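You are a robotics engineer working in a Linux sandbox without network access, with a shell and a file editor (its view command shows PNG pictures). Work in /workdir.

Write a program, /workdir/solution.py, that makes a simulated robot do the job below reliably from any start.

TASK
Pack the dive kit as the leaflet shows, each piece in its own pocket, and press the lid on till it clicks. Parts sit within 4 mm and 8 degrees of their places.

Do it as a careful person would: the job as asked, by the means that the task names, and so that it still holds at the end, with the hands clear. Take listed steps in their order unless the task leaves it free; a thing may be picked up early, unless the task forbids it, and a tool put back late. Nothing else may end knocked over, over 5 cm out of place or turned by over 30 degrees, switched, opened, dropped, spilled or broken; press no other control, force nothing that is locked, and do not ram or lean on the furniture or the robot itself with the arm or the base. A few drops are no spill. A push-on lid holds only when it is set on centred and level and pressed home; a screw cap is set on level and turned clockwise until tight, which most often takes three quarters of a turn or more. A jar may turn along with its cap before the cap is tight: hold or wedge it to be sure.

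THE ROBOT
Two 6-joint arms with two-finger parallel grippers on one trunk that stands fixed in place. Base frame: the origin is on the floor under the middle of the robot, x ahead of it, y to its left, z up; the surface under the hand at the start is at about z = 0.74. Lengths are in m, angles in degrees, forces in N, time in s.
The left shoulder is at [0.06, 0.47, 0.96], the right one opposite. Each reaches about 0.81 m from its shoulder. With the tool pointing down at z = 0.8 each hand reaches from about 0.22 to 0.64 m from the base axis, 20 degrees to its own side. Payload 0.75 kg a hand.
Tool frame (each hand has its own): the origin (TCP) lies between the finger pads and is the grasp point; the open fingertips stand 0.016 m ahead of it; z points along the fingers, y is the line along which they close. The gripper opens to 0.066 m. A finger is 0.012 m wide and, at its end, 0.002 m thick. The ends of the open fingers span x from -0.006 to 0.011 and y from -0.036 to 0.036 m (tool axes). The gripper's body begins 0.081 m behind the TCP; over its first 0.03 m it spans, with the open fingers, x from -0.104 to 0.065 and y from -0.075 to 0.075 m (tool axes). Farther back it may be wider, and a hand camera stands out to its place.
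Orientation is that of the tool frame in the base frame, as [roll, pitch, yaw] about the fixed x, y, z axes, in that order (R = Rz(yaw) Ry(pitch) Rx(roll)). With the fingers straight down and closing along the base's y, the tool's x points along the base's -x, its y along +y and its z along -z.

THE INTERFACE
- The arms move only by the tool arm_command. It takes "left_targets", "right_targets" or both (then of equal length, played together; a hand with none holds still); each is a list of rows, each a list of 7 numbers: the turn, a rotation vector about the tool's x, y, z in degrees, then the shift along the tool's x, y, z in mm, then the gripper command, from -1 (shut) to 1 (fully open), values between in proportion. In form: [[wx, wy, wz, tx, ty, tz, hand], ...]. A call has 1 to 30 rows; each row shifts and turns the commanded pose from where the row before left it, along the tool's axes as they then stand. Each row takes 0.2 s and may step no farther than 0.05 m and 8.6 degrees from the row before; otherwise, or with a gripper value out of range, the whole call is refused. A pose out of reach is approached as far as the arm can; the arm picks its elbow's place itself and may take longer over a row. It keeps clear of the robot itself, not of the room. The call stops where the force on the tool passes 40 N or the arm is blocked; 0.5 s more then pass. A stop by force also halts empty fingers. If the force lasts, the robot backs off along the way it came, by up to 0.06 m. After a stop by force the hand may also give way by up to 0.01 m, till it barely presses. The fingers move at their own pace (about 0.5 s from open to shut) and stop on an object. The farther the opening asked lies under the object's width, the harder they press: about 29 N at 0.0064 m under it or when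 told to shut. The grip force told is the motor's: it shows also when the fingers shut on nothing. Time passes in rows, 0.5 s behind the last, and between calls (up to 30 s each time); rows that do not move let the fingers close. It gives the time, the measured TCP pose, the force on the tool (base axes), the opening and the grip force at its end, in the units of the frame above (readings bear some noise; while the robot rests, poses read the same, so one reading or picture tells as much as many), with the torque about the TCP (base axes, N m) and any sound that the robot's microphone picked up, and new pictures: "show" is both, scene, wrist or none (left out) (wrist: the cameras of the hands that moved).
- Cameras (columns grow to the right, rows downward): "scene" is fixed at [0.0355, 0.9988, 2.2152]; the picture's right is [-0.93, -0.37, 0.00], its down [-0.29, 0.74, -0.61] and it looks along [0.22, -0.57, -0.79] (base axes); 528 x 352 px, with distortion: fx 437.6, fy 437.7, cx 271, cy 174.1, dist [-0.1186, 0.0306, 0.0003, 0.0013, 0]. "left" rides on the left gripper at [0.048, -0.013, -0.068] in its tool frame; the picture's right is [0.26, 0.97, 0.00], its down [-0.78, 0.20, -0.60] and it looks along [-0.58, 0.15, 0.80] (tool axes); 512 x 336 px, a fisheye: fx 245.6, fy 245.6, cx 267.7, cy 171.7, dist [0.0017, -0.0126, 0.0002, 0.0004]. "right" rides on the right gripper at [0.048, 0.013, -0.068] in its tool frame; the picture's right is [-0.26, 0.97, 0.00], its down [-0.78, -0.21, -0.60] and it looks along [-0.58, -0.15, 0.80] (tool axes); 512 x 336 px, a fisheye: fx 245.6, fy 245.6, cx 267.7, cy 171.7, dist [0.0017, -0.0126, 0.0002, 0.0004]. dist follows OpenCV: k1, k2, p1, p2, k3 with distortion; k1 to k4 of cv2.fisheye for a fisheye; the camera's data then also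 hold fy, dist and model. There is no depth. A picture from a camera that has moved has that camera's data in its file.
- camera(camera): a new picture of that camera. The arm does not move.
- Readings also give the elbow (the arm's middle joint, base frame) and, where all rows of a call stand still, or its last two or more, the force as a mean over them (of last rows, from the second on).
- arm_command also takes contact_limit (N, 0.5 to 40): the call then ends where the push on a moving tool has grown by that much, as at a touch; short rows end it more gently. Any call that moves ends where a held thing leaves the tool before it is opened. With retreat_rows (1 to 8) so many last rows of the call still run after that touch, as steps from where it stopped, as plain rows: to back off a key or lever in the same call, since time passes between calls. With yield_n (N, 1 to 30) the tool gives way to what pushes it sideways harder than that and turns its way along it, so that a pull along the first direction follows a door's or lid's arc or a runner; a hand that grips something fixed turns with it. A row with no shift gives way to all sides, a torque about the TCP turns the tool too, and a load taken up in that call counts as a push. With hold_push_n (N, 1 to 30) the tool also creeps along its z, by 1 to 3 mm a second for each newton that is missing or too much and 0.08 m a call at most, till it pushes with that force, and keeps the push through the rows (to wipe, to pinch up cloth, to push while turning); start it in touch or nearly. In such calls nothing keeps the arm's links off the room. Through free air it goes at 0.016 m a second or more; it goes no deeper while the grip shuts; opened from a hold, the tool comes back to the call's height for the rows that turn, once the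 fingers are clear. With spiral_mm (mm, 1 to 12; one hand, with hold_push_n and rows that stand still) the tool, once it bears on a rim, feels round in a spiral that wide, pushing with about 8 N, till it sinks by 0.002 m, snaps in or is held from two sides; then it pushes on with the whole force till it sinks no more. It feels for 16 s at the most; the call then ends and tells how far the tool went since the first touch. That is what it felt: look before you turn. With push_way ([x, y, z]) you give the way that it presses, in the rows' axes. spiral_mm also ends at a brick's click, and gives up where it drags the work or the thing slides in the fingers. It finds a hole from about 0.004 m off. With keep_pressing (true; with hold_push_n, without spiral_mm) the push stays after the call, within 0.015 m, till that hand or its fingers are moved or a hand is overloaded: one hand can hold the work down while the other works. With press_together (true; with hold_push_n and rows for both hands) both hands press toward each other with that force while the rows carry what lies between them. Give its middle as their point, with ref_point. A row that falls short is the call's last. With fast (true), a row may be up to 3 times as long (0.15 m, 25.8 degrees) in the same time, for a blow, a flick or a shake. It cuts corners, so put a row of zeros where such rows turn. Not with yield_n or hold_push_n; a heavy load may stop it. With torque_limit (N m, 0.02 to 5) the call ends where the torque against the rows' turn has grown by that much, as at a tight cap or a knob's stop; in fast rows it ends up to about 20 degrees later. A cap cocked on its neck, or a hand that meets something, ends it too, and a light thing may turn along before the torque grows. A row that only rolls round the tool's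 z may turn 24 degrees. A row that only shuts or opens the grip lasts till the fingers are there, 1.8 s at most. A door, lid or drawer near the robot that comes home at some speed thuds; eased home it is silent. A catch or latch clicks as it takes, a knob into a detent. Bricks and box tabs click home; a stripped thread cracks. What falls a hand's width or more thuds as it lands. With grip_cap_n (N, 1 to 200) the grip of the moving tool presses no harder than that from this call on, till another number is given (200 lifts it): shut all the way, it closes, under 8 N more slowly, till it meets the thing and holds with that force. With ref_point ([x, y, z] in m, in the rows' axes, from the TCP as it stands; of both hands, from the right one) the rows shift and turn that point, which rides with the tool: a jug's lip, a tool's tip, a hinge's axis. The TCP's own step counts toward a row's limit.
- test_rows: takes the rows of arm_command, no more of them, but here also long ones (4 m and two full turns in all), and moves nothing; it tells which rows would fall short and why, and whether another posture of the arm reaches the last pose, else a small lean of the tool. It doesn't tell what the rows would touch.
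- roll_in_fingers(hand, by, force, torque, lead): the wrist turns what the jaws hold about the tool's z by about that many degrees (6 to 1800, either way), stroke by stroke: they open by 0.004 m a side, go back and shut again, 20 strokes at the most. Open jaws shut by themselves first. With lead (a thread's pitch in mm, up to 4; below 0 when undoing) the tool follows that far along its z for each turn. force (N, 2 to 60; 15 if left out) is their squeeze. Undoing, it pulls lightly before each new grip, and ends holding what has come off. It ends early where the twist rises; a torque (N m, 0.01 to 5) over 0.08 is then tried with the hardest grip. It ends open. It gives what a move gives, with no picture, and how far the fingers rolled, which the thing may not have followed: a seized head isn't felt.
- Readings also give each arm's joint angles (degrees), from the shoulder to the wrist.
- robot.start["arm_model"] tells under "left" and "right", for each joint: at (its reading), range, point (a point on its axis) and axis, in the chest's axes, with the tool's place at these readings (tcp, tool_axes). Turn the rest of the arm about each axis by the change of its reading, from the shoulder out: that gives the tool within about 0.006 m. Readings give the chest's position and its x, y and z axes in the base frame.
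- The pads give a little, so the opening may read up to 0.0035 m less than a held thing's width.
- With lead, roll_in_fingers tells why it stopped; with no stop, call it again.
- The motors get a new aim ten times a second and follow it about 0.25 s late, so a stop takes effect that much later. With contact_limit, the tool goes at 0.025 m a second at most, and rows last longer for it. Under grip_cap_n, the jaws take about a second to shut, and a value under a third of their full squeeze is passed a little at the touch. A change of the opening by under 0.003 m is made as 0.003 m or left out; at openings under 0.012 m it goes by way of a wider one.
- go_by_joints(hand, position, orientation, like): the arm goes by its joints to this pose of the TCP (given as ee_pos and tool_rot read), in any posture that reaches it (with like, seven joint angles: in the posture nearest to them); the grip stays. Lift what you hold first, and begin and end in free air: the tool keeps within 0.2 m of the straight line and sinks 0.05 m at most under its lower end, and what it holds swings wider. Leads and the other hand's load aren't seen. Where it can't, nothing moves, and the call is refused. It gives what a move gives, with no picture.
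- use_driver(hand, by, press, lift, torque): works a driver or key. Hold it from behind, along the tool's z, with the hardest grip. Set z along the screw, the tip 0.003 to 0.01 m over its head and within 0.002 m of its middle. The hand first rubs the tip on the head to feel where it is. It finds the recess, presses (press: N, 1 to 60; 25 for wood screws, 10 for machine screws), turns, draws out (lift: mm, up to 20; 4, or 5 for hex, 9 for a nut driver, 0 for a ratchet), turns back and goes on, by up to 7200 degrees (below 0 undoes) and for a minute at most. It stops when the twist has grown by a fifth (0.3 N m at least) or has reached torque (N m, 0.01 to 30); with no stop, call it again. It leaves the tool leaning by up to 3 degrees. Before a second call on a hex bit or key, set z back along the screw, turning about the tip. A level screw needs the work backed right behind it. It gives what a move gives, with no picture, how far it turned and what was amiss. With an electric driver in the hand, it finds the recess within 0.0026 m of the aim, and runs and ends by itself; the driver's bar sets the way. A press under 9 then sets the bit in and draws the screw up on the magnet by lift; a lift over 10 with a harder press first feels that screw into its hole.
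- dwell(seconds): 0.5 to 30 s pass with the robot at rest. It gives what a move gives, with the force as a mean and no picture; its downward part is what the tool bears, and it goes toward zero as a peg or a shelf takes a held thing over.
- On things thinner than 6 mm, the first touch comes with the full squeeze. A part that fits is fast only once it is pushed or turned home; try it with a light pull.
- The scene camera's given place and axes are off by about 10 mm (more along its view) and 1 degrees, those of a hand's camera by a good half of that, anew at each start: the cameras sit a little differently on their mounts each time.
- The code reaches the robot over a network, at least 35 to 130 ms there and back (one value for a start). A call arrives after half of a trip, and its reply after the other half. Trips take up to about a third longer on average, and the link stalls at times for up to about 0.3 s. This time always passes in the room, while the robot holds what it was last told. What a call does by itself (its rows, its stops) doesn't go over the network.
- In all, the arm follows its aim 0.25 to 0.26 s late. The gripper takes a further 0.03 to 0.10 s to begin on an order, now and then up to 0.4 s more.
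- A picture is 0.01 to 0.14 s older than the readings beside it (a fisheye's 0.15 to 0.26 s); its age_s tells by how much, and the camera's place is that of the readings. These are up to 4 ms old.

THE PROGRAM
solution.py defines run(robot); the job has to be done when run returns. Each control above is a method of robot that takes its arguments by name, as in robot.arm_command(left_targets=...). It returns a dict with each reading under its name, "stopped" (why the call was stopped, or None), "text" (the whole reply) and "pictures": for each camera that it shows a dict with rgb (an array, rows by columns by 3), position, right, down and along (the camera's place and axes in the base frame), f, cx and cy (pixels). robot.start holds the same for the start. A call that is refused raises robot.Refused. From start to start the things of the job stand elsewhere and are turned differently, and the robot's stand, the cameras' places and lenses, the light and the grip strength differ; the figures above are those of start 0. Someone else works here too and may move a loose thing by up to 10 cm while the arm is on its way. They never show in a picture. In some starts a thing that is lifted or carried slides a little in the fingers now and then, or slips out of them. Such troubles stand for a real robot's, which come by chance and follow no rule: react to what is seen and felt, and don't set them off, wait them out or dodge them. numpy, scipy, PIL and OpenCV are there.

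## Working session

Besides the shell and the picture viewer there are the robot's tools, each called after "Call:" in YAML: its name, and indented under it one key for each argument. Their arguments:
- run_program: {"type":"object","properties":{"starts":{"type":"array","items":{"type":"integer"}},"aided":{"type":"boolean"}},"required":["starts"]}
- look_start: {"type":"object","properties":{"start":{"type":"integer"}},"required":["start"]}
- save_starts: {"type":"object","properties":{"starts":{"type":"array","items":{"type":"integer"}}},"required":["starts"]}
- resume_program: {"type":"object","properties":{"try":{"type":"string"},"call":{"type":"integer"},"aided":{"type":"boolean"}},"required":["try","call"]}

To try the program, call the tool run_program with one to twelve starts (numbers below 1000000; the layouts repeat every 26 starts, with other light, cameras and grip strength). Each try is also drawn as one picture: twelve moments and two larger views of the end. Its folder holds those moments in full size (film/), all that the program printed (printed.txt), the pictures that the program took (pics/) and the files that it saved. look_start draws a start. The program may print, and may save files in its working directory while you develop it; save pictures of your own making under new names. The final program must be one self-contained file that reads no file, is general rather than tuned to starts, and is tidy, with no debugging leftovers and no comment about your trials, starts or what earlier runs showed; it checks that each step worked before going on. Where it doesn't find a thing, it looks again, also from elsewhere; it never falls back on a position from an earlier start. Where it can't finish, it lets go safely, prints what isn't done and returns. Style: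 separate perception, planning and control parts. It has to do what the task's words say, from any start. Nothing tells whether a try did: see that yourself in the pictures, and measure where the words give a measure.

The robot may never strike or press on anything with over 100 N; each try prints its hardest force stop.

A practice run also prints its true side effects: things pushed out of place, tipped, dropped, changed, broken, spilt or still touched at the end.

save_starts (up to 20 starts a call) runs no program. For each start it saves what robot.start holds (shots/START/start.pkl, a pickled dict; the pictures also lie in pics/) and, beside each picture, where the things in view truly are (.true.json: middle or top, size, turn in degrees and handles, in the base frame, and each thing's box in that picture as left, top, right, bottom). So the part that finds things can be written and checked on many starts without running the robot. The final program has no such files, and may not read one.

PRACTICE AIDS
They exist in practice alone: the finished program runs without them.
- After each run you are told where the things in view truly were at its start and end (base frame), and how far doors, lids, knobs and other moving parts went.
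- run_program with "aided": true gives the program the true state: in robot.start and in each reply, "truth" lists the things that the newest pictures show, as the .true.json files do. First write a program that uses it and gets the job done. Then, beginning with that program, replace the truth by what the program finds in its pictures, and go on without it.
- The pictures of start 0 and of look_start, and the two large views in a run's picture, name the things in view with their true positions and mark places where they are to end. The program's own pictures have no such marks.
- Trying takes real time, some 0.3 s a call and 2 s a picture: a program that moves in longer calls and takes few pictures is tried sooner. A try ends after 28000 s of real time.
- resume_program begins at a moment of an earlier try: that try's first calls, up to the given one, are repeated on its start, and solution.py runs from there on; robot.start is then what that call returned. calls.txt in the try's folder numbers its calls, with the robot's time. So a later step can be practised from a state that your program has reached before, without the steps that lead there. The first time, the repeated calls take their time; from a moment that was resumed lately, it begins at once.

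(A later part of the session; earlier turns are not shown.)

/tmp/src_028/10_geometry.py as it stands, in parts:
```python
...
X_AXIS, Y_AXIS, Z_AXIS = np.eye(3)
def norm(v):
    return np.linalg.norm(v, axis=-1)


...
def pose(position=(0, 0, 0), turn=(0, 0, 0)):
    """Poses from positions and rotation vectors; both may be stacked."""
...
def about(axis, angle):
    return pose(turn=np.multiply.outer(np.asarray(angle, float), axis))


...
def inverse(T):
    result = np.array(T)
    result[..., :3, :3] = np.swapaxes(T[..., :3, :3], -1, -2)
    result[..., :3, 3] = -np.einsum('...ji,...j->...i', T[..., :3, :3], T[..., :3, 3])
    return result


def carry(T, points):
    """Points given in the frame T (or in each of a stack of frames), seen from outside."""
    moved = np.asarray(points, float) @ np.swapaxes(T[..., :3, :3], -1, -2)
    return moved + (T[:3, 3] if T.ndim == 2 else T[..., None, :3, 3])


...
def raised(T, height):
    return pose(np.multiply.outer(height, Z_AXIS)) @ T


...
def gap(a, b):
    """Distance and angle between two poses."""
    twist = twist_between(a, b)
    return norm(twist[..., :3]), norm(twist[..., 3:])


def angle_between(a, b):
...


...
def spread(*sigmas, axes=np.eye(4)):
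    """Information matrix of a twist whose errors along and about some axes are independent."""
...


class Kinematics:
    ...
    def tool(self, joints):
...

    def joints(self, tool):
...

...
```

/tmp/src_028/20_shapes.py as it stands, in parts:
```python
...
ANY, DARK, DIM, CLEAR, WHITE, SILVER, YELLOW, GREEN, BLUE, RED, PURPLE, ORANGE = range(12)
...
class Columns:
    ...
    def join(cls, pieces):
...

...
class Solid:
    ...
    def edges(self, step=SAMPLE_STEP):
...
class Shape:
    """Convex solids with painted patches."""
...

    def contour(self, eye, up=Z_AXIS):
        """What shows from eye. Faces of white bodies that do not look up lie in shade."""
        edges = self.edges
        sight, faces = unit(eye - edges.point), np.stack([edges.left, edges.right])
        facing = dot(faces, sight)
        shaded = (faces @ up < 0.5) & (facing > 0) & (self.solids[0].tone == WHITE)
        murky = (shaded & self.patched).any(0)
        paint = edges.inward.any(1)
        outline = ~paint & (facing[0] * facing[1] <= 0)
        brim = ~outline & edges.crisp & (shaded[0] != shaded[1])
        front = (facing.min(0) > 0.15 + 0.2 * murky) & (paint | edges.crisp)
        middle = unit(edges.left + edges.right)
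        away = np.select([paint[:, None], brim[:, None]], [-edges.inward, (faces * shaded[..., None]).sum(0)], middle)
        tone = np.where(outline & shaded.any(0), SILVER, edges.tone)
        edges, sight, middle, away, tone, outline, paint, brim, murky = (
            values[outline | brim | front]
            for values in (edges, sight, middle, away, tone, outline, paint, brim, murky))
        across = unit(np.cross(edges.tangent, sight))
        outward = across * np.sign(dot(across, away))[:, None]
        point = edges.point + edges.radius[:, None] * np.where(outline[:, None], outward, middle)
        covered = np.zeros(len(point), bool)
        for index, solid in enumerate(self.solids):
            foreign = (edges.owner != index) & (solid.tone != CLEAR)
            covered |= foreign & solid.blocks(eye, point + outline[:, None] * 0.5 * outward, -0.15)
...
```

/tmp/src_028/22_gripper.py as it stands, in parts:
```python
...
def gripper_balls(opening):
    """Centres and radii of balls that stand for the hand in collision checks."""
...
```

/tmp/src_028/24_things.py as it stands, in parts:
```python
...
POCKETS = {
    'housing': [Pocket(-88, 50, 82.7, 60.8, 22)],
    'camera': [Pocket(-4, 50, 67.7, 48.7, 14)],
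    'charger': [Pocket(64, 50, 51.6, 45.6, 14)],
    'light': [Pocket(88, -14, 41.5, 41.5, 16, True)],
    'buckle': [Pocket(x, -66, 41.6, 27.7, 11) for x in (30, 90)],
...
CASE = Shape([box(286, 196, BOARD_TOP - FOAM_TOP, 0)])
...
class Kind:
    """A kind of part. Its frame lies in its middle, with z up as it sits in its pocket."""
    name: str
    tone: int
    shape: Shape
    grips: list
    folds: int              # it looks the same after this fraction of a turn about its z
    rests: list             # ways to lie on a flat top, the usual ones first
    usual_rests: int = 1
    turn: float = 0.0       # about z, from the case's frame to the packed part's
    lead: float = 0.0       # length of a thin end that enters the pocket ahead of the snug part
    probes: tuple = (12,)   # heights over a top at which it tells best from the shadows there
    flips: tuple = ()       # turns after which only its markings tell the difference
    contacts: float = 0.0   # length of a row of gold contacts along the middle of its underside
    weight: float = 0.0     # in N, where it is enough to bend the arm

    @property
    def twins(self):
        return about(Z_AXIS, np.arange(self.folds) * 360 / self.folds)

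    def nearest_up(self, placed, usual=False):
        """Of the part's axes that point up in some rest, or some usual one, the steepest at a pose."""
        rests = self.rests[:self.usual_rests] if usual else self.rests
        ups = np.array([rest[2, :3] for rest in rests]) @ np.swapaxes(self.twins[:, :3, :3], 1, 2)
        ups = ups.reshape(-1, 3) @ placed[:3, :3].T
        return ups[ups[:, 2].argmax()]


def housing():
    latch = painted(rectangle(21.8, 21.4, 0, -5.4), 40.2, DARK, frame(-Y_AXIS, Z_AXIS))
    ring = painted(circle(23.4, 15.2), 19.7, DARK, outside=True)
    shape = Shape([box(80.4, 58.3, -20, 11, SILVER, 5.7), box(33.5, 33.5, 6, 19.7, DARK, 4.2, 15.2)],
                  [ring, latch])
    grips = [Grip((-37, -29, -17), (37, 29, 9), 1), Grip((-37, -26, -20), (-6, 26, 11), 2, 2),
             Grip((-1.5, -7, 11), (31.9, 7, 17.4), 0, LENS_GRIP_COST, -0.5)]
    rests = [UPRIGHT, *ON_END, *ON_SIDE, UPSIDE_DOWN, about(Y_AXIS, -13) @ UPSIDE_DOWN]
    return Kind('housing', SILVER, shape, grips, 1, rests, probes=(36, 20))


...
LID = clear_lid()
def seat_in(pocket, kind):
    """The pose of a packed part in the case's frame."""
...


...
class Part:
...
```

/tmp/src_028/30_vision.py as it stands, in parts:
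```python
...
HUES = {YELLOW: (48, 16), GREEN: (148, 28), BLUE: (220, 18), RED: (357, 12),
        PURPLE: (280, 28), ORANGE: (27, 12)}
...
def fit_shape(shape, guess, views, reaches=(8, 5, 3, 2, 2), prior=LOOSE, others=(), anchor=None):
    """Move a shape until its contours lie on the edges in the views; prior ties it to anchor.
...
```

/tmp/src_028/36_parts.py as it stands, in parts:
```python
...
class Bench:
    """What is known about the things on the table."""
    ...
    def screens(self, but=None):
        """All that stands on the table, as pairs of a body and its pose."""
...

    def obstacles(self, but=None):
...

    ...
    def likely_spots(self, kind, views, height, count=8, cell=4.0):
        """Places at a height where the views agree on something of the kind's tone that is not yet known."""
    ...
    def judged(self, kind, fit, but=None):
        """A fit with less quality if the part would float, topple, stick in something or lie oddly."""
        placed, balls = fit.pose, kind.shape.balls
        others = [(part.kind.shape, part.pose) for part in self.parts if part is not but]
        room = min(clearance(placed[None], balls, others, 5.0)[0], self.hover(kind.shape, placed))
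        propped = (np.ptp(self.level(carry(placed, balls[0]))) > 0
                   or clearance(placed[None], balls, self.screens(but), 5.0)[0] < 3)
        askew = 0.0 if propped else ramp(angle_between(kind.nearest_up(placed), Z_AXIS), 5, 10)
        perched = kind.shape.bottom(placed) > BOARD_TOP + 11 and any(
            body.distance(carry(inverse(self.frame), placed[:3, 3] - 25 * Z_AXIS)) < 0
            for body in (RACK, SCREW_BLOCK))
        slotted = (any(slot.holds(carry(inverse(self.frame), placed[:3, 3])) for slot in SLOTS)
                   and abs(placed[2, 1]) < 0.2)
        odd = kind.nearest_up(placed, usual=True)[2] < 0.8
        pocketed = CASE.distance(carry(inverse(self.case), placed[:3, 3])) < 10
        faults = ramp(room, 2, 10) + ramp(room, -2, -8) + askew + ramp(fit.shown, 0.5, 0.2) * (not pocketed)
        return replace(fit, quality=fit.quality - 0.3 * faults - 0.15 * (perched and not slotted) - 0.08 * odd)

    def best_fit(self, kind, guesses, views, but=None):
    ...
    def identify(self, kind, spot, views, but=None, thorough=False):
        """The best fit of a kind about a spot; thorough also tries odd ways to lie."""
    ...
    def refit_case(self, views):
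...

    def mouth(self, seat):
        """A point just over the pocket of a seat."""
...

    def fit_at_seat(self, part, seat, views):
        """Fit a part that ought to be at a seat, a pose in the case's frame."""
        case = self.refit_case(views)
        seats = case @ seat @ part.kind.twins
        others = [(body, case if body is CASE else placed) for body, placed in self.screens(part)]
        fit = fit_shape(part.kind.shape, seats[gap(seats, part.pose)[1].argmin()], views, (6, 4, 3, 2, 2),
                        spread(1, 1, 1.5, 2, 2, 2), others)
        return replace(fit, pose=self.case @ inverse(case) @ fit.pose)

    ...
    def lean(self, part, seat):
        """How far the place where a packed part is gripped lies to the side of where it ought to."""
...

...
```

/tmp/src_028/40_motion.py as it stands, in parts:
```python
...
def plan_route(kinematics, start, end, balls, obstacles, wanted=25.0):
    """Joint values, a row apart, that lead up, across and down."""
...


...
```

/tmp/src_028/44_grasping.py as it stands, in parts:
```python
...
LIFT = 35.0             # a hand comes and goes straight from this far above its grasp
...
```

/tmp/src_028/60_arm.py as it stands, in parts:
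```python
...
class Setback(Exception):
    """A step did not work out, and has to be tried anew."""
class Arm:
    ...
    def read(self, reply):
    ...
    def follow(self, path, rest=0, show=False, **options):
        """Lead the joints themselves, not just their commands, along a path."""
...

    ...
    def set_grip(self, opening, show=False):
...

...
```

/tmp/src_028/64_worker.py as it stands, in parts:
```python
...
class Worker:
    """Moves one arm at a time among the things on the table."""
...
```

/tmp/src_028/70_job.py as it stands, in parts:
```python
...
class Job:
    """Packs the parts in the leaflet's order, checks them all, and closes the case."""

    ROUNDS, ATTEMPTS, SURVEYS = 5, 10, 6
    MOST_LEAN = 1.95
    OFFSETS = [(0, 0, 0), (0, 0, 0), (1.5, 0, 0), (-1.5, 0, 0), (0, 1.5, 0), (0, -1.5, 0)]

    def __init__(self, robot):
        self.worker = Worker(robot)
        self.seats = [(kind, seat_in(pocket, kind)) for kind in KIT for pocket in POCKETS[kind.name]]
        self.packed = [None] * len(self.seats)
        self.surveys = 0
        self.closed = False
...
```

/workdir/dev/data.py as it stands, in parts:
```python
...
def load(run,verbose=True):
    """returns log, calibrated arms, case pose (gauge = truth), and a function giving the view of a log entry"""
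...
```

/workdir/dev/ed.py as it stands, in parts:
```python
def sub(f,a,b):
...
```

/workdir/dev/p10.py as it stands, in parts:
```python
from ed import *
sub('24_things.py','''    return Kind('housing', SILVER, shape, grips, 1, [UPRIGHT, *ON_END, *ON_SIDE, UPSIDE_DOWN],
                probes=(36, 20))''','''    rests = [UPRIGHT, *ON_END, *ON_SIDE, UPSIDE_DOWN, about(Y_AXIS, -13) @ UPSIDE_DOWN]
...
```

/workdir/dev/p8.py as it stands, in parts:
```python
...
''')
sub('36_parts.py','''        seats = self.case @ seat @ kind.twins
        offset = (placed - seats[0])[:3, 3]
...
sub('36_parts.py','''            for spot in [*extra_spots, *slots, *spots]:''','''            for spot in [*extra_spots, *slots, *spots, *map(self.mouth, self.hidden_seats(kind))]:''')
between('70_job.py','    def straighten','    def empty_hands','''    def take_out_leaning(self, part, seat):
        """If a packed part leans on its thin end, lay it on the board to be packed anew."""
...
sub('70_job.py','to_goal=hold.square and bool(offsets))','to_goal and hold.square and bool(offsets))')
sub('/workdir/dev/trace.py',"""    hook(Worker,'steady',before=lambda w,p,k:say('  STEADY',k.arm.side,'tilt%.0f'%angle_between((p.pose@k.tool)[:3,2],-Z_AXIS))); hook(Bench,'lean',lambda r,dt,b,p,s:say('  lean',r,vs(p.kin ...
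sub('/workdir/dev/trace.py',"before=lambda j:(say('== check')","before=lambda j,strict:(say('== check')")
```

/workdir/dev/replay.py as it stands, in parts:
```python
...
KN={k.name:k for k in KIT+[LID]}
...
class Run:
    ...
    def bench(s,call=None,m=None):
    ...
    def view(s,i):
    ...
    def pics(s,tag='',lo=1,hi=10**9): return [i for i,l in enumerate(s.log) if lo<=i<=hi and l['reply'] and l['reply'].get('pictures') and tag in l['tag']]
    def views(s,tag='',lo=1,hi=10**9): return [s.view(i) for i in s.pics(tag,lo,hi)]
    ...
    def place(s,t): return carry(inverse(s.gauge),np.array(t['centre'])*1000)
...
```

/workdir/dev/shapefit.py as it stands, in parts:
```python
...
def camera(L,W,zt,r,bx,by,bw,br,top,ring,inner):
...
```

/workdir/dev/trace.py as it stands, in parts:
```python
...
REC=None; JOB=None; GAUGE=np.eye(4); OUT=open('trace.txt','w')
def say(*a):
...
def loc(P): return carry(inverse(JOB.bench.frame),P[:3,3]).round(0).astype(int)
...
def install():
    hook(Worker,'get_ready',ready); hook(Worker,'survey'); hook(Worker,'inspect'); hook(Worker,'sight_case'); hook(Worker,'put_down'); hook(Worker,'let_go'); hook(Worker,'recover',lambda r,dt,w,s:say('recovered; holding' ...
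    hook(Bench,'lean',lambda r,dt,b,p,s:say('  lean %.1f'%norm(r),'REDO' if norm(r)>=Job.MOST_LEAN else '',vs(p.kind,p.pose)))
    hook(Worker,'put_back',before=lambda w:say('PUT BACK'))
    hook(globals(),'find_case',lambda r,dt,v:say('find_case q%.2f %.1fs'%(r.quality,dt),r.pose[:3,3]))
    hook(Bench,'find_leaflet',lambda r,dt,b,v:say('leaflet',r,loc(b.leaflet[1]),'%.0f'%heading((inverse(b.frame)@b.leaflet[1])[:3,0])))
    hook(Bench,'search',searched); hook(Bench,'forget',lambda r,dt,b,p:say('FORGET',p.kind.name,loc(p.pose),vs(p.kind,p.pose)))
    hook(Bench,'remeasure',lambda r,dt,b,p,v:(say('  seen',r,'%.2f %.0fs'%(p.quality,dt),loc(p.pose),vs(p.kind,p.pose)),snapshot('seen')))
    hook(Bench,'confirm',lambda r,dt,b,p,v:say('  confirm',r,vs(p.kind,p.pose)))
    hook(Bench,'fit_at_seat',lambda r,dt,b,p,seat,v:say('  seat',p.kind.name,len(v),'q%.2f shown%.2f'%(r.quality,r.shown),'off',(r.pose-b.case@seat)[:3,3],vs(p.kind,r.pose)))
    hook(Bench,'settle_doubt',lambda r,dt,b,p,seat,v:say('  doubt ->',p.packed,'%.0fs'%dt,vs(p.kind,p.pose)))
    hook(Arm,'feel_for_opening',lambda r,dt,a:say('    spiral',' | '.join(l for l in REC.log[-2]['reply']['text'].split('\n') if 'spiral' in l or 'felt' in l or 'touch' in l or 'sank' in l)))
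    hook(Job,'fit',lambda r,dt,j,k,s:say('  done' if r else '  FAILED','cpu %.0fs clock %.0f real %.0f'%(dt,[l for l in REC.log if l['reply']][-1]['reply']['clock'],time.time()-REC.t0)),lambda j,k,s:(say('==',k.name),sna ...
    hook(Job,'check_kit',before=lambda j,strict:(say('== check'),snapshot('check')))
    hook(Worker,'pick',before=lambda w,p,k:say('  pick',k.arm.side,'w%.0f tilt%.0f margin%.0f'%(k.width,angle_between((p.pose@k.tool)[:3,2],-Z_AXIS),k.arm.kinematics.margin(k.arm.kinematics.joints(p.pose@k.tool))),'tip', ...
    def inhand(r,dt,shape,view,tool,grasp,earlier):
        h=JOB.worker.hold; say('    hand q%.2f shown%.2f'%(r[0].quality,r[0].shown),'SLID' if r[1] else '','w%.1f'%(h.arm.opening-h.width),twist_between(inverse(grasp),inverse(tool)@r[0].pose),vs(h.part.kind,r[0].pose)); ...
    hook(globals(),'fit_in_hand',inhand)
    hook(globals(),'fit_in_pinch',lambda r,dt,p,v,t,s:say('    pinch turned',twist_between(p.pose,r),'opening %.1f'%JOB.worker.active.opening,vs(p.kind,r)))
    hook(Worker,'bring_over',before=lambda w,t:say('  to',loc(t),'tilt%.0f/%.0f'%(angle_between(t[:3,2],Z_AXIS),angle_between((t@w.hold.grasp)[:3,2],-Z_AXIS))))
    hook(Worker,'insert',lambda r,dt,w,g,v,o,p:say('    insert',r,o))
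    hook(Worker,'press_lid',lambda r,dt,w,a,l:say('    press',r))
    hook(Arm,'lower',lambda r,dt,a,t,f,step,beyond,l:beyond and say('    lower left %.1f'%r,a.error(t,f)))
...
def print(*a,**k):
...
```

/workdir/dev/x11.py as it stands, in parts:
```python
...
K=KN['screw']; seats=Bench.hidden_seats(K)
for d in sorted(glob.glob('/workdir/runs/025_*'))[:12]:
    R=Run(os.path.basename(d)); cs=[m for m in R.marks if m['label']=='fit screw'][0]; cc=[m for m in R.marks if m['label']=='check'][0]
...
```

View /workdir/view/c18.png

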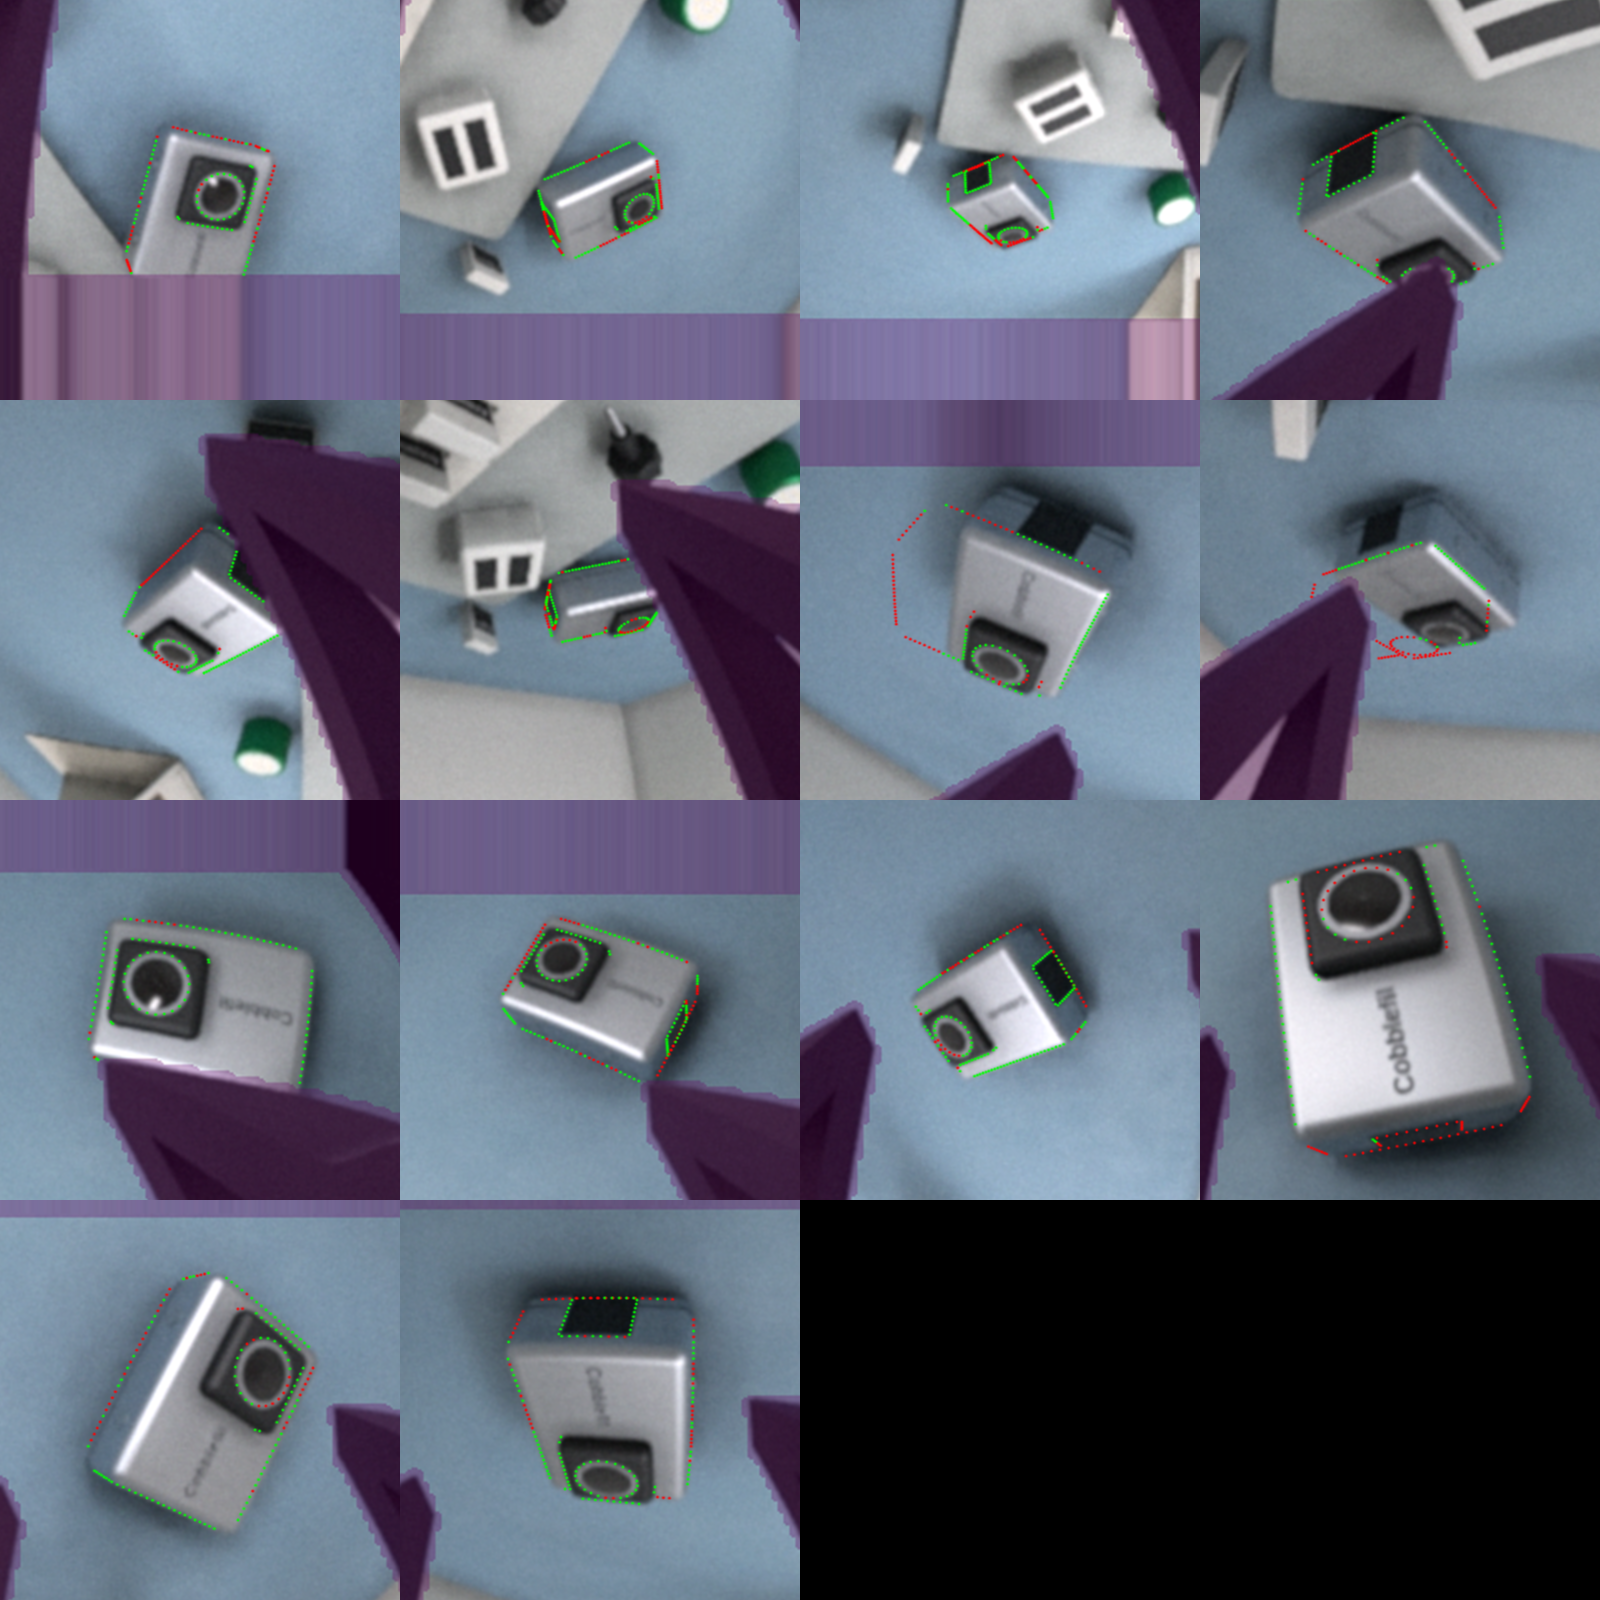

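```bash
cd /workdir/dev; cat > x15.py <<'EOF'
from replay import *
import os, inspect as I, re
src=open('/workdir/src/20_shapes.py').read(); c0=Shape.contour
body=src[src.index('    def contour(self'):]
new=body.replace("        tone = np.where(outline & shaded.any(0), SILVER, edges.tone)\n","""        tone = np.where(outline & shaded.any(0), SILVER, edges.tone)
        tone[outline & (edges.tone == SILVER) & ((faces @ up < 0.5) & (facing > 0.25)).any(0)] = ANY
""")
ns=dict(globals()); exec('class X:\n'+new,ns); c1=ns['X'].contour
K=KN['housing']
for d in (sorted(glob.glob('/workdir/runs/028_*'))+sorted(glob.glob('/workdir/runs/025_*')))[int(sys.argv[1])::2]:
    R=Run(os.path.basename(d)); m=R.marks[1]; V=R.views('',1,m['call'])[6:]
    b=R.bench(m=m); b.parts=[p for p in b.parts if p.kind is not K and p.kind.tone in HUES or p.kind is LID]
    t=[t for t in R.log[0]['reply']['truth'] if 'housing' in t['name']][0]; P=R.place(t)
    spots=[s for h in K.probes for s in b.likely_spots(K,V,h)[:4] if norm((s-P)[:2])>70][:5]
    out=[]
    for c in (c0,c1):
        Shape.contour=c
        f=b.identify(K,P+(0,0,8),V); out.append('true %.2f e%.1f false %s'%(f.quality,norm(f.pose[:3,3]-P),np.array(sorted([b.identify(K,s,V).quality for s in spots])[::-1][:2])))
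    print(d[-11:],'z%.0f'%P[2],' | '.join(out),flush=True)
EOF
(python x15.py 0 > /tmp/a.txt &  python x15.py 1 > /tmp/b.txt; wait); cat /tmp/a.txt /tmp/b.txt
```

```text
/028_start1 z764 true 0.50 e4.5 false [0. 0.] | true 0.54 e4.4 false [0.33 0.  ]
028_start15 z768 true 0.81 e1.2 false [0.33 0.33] | true 0.88 e1.1 false [0.37 0.35]
/028_start5 z768 true 0.79 e0.4 false [0.33 0.33] | true 0.84 e0.4 false [0.33 0.32]
025_start13 z768 true 0.74 e1.0 false [0. 0.] | true 0.79 e0.9 false [0. 0.]
025_start16 z768 true 0.85 e0.6 false [0. 0.] | true 0.87 e0.6 false [0. 0.]
025_start18 z768 true 0.90 e0.5 false [0.38 0.38] | true 0.90 e0.5 false [0.41 0.41]
025_start20 z768 true 0.83 e1.2 false [0. 0.] | true 0.85 e1.2 false [0.32 0.  ]
025_start22 z768 true 0.79 e1.5 false [0.36 0.36] | true 0.81 e1.4 false [0.42 0.42]
025_start24 z765 true 0.62 e2.2 false [0.45 0.39] | true 0.66 e2.7 false [0.44 0.44]
028_start13 z768 true 0.75 e1.3 false [0. 0.] | true 0.83 e1.2 false [0. 0.]
/028_start3 z766 true 0.74 e1.2 false [0.31 0.31] | true 0.79 e1.1 false [0. 0.]
/028_start7 z768 true 0.79 e0.3 false [0.35 0.35] | true 0.82 e0.3 false [0.36 0.36]
025_start15 z768 true 0.80 e1.0 false [0.34 0.31] | true 0.87 e0.9 false [0.38 0.38]
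025_start17 z768 true 0.83 e1.0 false [0.35 0.34] | true 0.83 e1.0 false [0.48 0.48]
025_start19 z768 true 0.78 e0.7 false [0.38 0.38] | true 0.80 e0.7 false [0.4  0.39]
025_start21 z768 true 0.68 e0.6 false [0. 0.] | true 0.72 e0.6 false [0.3 0. ]
025_start23 z768 true 0.64 e2.7 false [0. 0.] | true 0.73 e1.6 false [0. 0.]
025_start25 z768 true 0.88 e1.0 false [0.33 0.  ] | true 0.89 e1.0 false [0. 0.]
```

```bash
cd /workdir/dev; cat > x16.py <<'EOF'
from replay import *
import os,re
K=KN['screw']; seats=[seat_in(p,K) for p in POCKETS['screw']]; D=[]
for d in sorted(glob.glob('/workdir/runs/02[568]_*')):
    R=Run(os.path.basename(d)); done=set()
    for line in open(d+'/trace.txt'):
        m=re.match(r'\s*(\d+)   doubt',line)
        if m and 'seat screw 3' in prev:
            c=int(m.group(1)); I=R.pics('inspect',1,c)[-3:]
            if c in done or c-I[0]>6: continue
            done.add(c); V=[R.view(i) for i in I]; b=R.bench(c); b.parts=[p for p in b.parts if p.kind is not K]
            aim=[np.mean([angle_between(v.tool[:3,:3]@about(Y_AXIS,-20)[:3,2],b.mouth(s)-v.camera[:3,3]) for v in V]) for s in seats]
            s=seats[int(np.argmin(aim))]; T=[t for t in R.log[I[-1]]['reply']['truth']+R.log[I[0]]['reply']['truth'] if 'screw' in t['name'] and norm(R.place(t)-(b.case@s)[:3,3])<5]
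            if T:
                for v in V: del v.arm; v.colour=v.colour.astype(np.float32)
                D.append((os.path.basename(d),c,b.frame,b.case,[(p.kind.name,p.pose) for p in b.parts],s,V,T[0]['tilt']))
        prev=line
print(len(D),np.bincount([d[-1] for d in D]))
pickle.dump(D,open('/tmp/lean.pkl','wb'))
EOF
python x16.py; cat > x17.py <<'EOF'
from replay import *
K=KN['screw']; D=pickle.load(open('/tmp/lean.pkl','rb')); out=[]
for n,c,fr,case,parts,s,V,tilt in D:
    b=Bench(fr); b.case=case; b.parts=[Part(KN[k],P) for k,P in parts]; cs=b.refit_case(V); others=[(body,cs if body is CASE else P) for body,P in b.screens()]
    row=[tilt]
    for pr,re_ in ((spread(1,1,1.5,2,2,2),(6,4,3,2,2)),(spread(.4,.4,.6,6,6,2),(6,4,3,2,2)),(spread(.4,.4,.6,6,6,2),(6,5,4,3,3,2,2)),(spread(2,2,.5,.3,.3,2),(6,5,4,3,3,2,2))):
        f=fit_shape(K.shape,cs@s,V,re_,pr,others); mid=K.grips[0].middle
        row.append(norm((carry(f.pose,mid)-carry(cs@s,mid))[:2]))
    out.append(row)
out=np.array(out)
for t in np.unique(out[:,0]):
    m=out[out[:,0]==t]; print(int(t),len(m),' | '.join('%.1f %.1f %.1f'%(m[:,j].min(),m[:,j].mean(),m[:,j].max()) for j in range(1,out.shape[1])))
EOF
python x17.py
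```

```text
153 [64 16 10 14 24  6  0  5  2  0  2 10]
0 64 0.2 0.7 1.3 | 0.0 0.7 1.3 | 0.1 0.7 1.3 | 0.2 0.7 1.6
1 16 0.3 0.7 1.1 | 0.2 0.7 1.0 | 0.2 0.6 1.0 | 0.2 0.7 1.2
2 10 1.0 1.3 1.7 | 1.1 1.4 1.7 | 1.2 1.4 1.6 | 1.1 1.5 1.9
3 14 0.9 1.7 2.1 | 1.5 1.8 2.1 | 1.5 1.8 2.1 | 1.6 1.9 2.7
4 24 1.4 1.7 2.1 | 1.5 1.9 2.2 | 1.5 1.8 2.4 | 1.5 2.1 2.9
5 6 1.6 1.8 1.9 | 1.5 1.8 2.0 | 1.5 1.8 2.0 | 1.6 2.1 2.4
7 5 2.1 2.2 2.3 | 2.2 2.3 2.5 | 2.1 2.3 2.4 | 2.1 2.5 2.7
8 2 2.5 2.6 2.6 | 2.5 2.6 2.7 | 2.5 2.6 2.7 | 2.6 2.9 3.1
10 2 2.6 2.6 2.6 | 2.5 2.6 2.8 | 2.4 2.5 2.7 | 2.6 2.6 2.6
11 10 1.2 2.5 3.0 | 2.4 3.0 3.3 | 2.2 2.9 3.3 | 2.0 2.8 3.0
```

```bash
cd /workdir/dev; cat > p11.py <<'EOF'
from ed import *
sub('36_parts.py','''        fit = fit_shape(part.kind.shape, seats[gap(seats, part.pose)[1].argmin()], views, (6, 4, 3, 2, 2),
                        spread(1, 1, 1.5, 2, 2, 2), others)
''','''        play = spread(0.4, 0.4, 1, 6, 6, 2) if part.kind.lead else spread(1, 1, 1.5, 2, 2, 2)
        fit = fit_shape(part.kind.shape, seats[gap(seats, part.pose)[1].argmin()], views, (6, 4, 3, 2, 2),
                        play, others)
''')
sub('70_job.py','MOST_LEAN = 1.95','MOST_LEAN = 2.0')
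sub('24_things.py','''    weight: float = 0.0 ''','''    faint: float = 0.0      # share of its outline that is lost where it mirrors its surroundings
    weight: float = 0.0 ''')
sub('24_things.py','rests, probes=(36, 20))','rests, probes=(36, 20), faint=0.07)')
sub('36_parts.py','''        return replace(fit, quality=fit.quality - 0.3 * faults - 0.15 * (perched and not slotted) - 0.08 * odd)
''','''        doubt = 0.3 * faults + 0.15 * (perched and not slotted) + 0.08 * odd
        return replace(fit, quality=fit.quality + kind.faint - doubt)
''')
sub('/workdir/dev/trace.py',"lambda r,dt,b,p,seat,v:say('  seat',","lambda r,dt,b,p,seat,v:'search' in REC.tag or say('  seat',")
EOF
python p11.py; cat > e16.py <<'EOF'


def RESUME(job):
    """let some parts fall on the way, as if they had slipped"""
    import os
    seed=int(os.path.basename(os.getcwd()).split('start')[-1]) if 'start' in os.getcwd() else 0
    rng=np.random.default_rng(seed); w=job.worker; dropped=set(); bring=Worker.bring_over
    fate={}
    def bring_over(self,target):
        k=self.hold.part.kind; arm=self.hold.arm
        if k not in dropped and fate.setdefault(k,rng.random()<0.55) and norm(target[:3,3]-self.bench.case[:3,3])<145:
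            dropped.add(k)
            c,r=gripper_balls(arm.opening); held,sizes=k.shape.balls
            balls=np.vstack([c,carry(inverse(self.hold.grasp),held)]),np.append(r,sizes)
            route=plan_route(arm.kinematics,arm.joints,arm.kinematics.joints(raised(target@self.hold.grasp,LIFT)),balls,self.bench.obstacles(self.hold.part))
            n=max(1,int(len(route)*rng.uniform(0.3,1.05))); arm.follow(route[:n]); g=arm.grip
            say('DROP',k.name,loc(arm.tool)); arm.set_grip(66); arm.set_grip(g)
            raise Setback('let fall')
        return bring(self,target)
    Worker.bring_over=bring_over
EOF
cd ..; dev/build.sh dev/trace.py dev/e16.py
```

```text
(no output)
```

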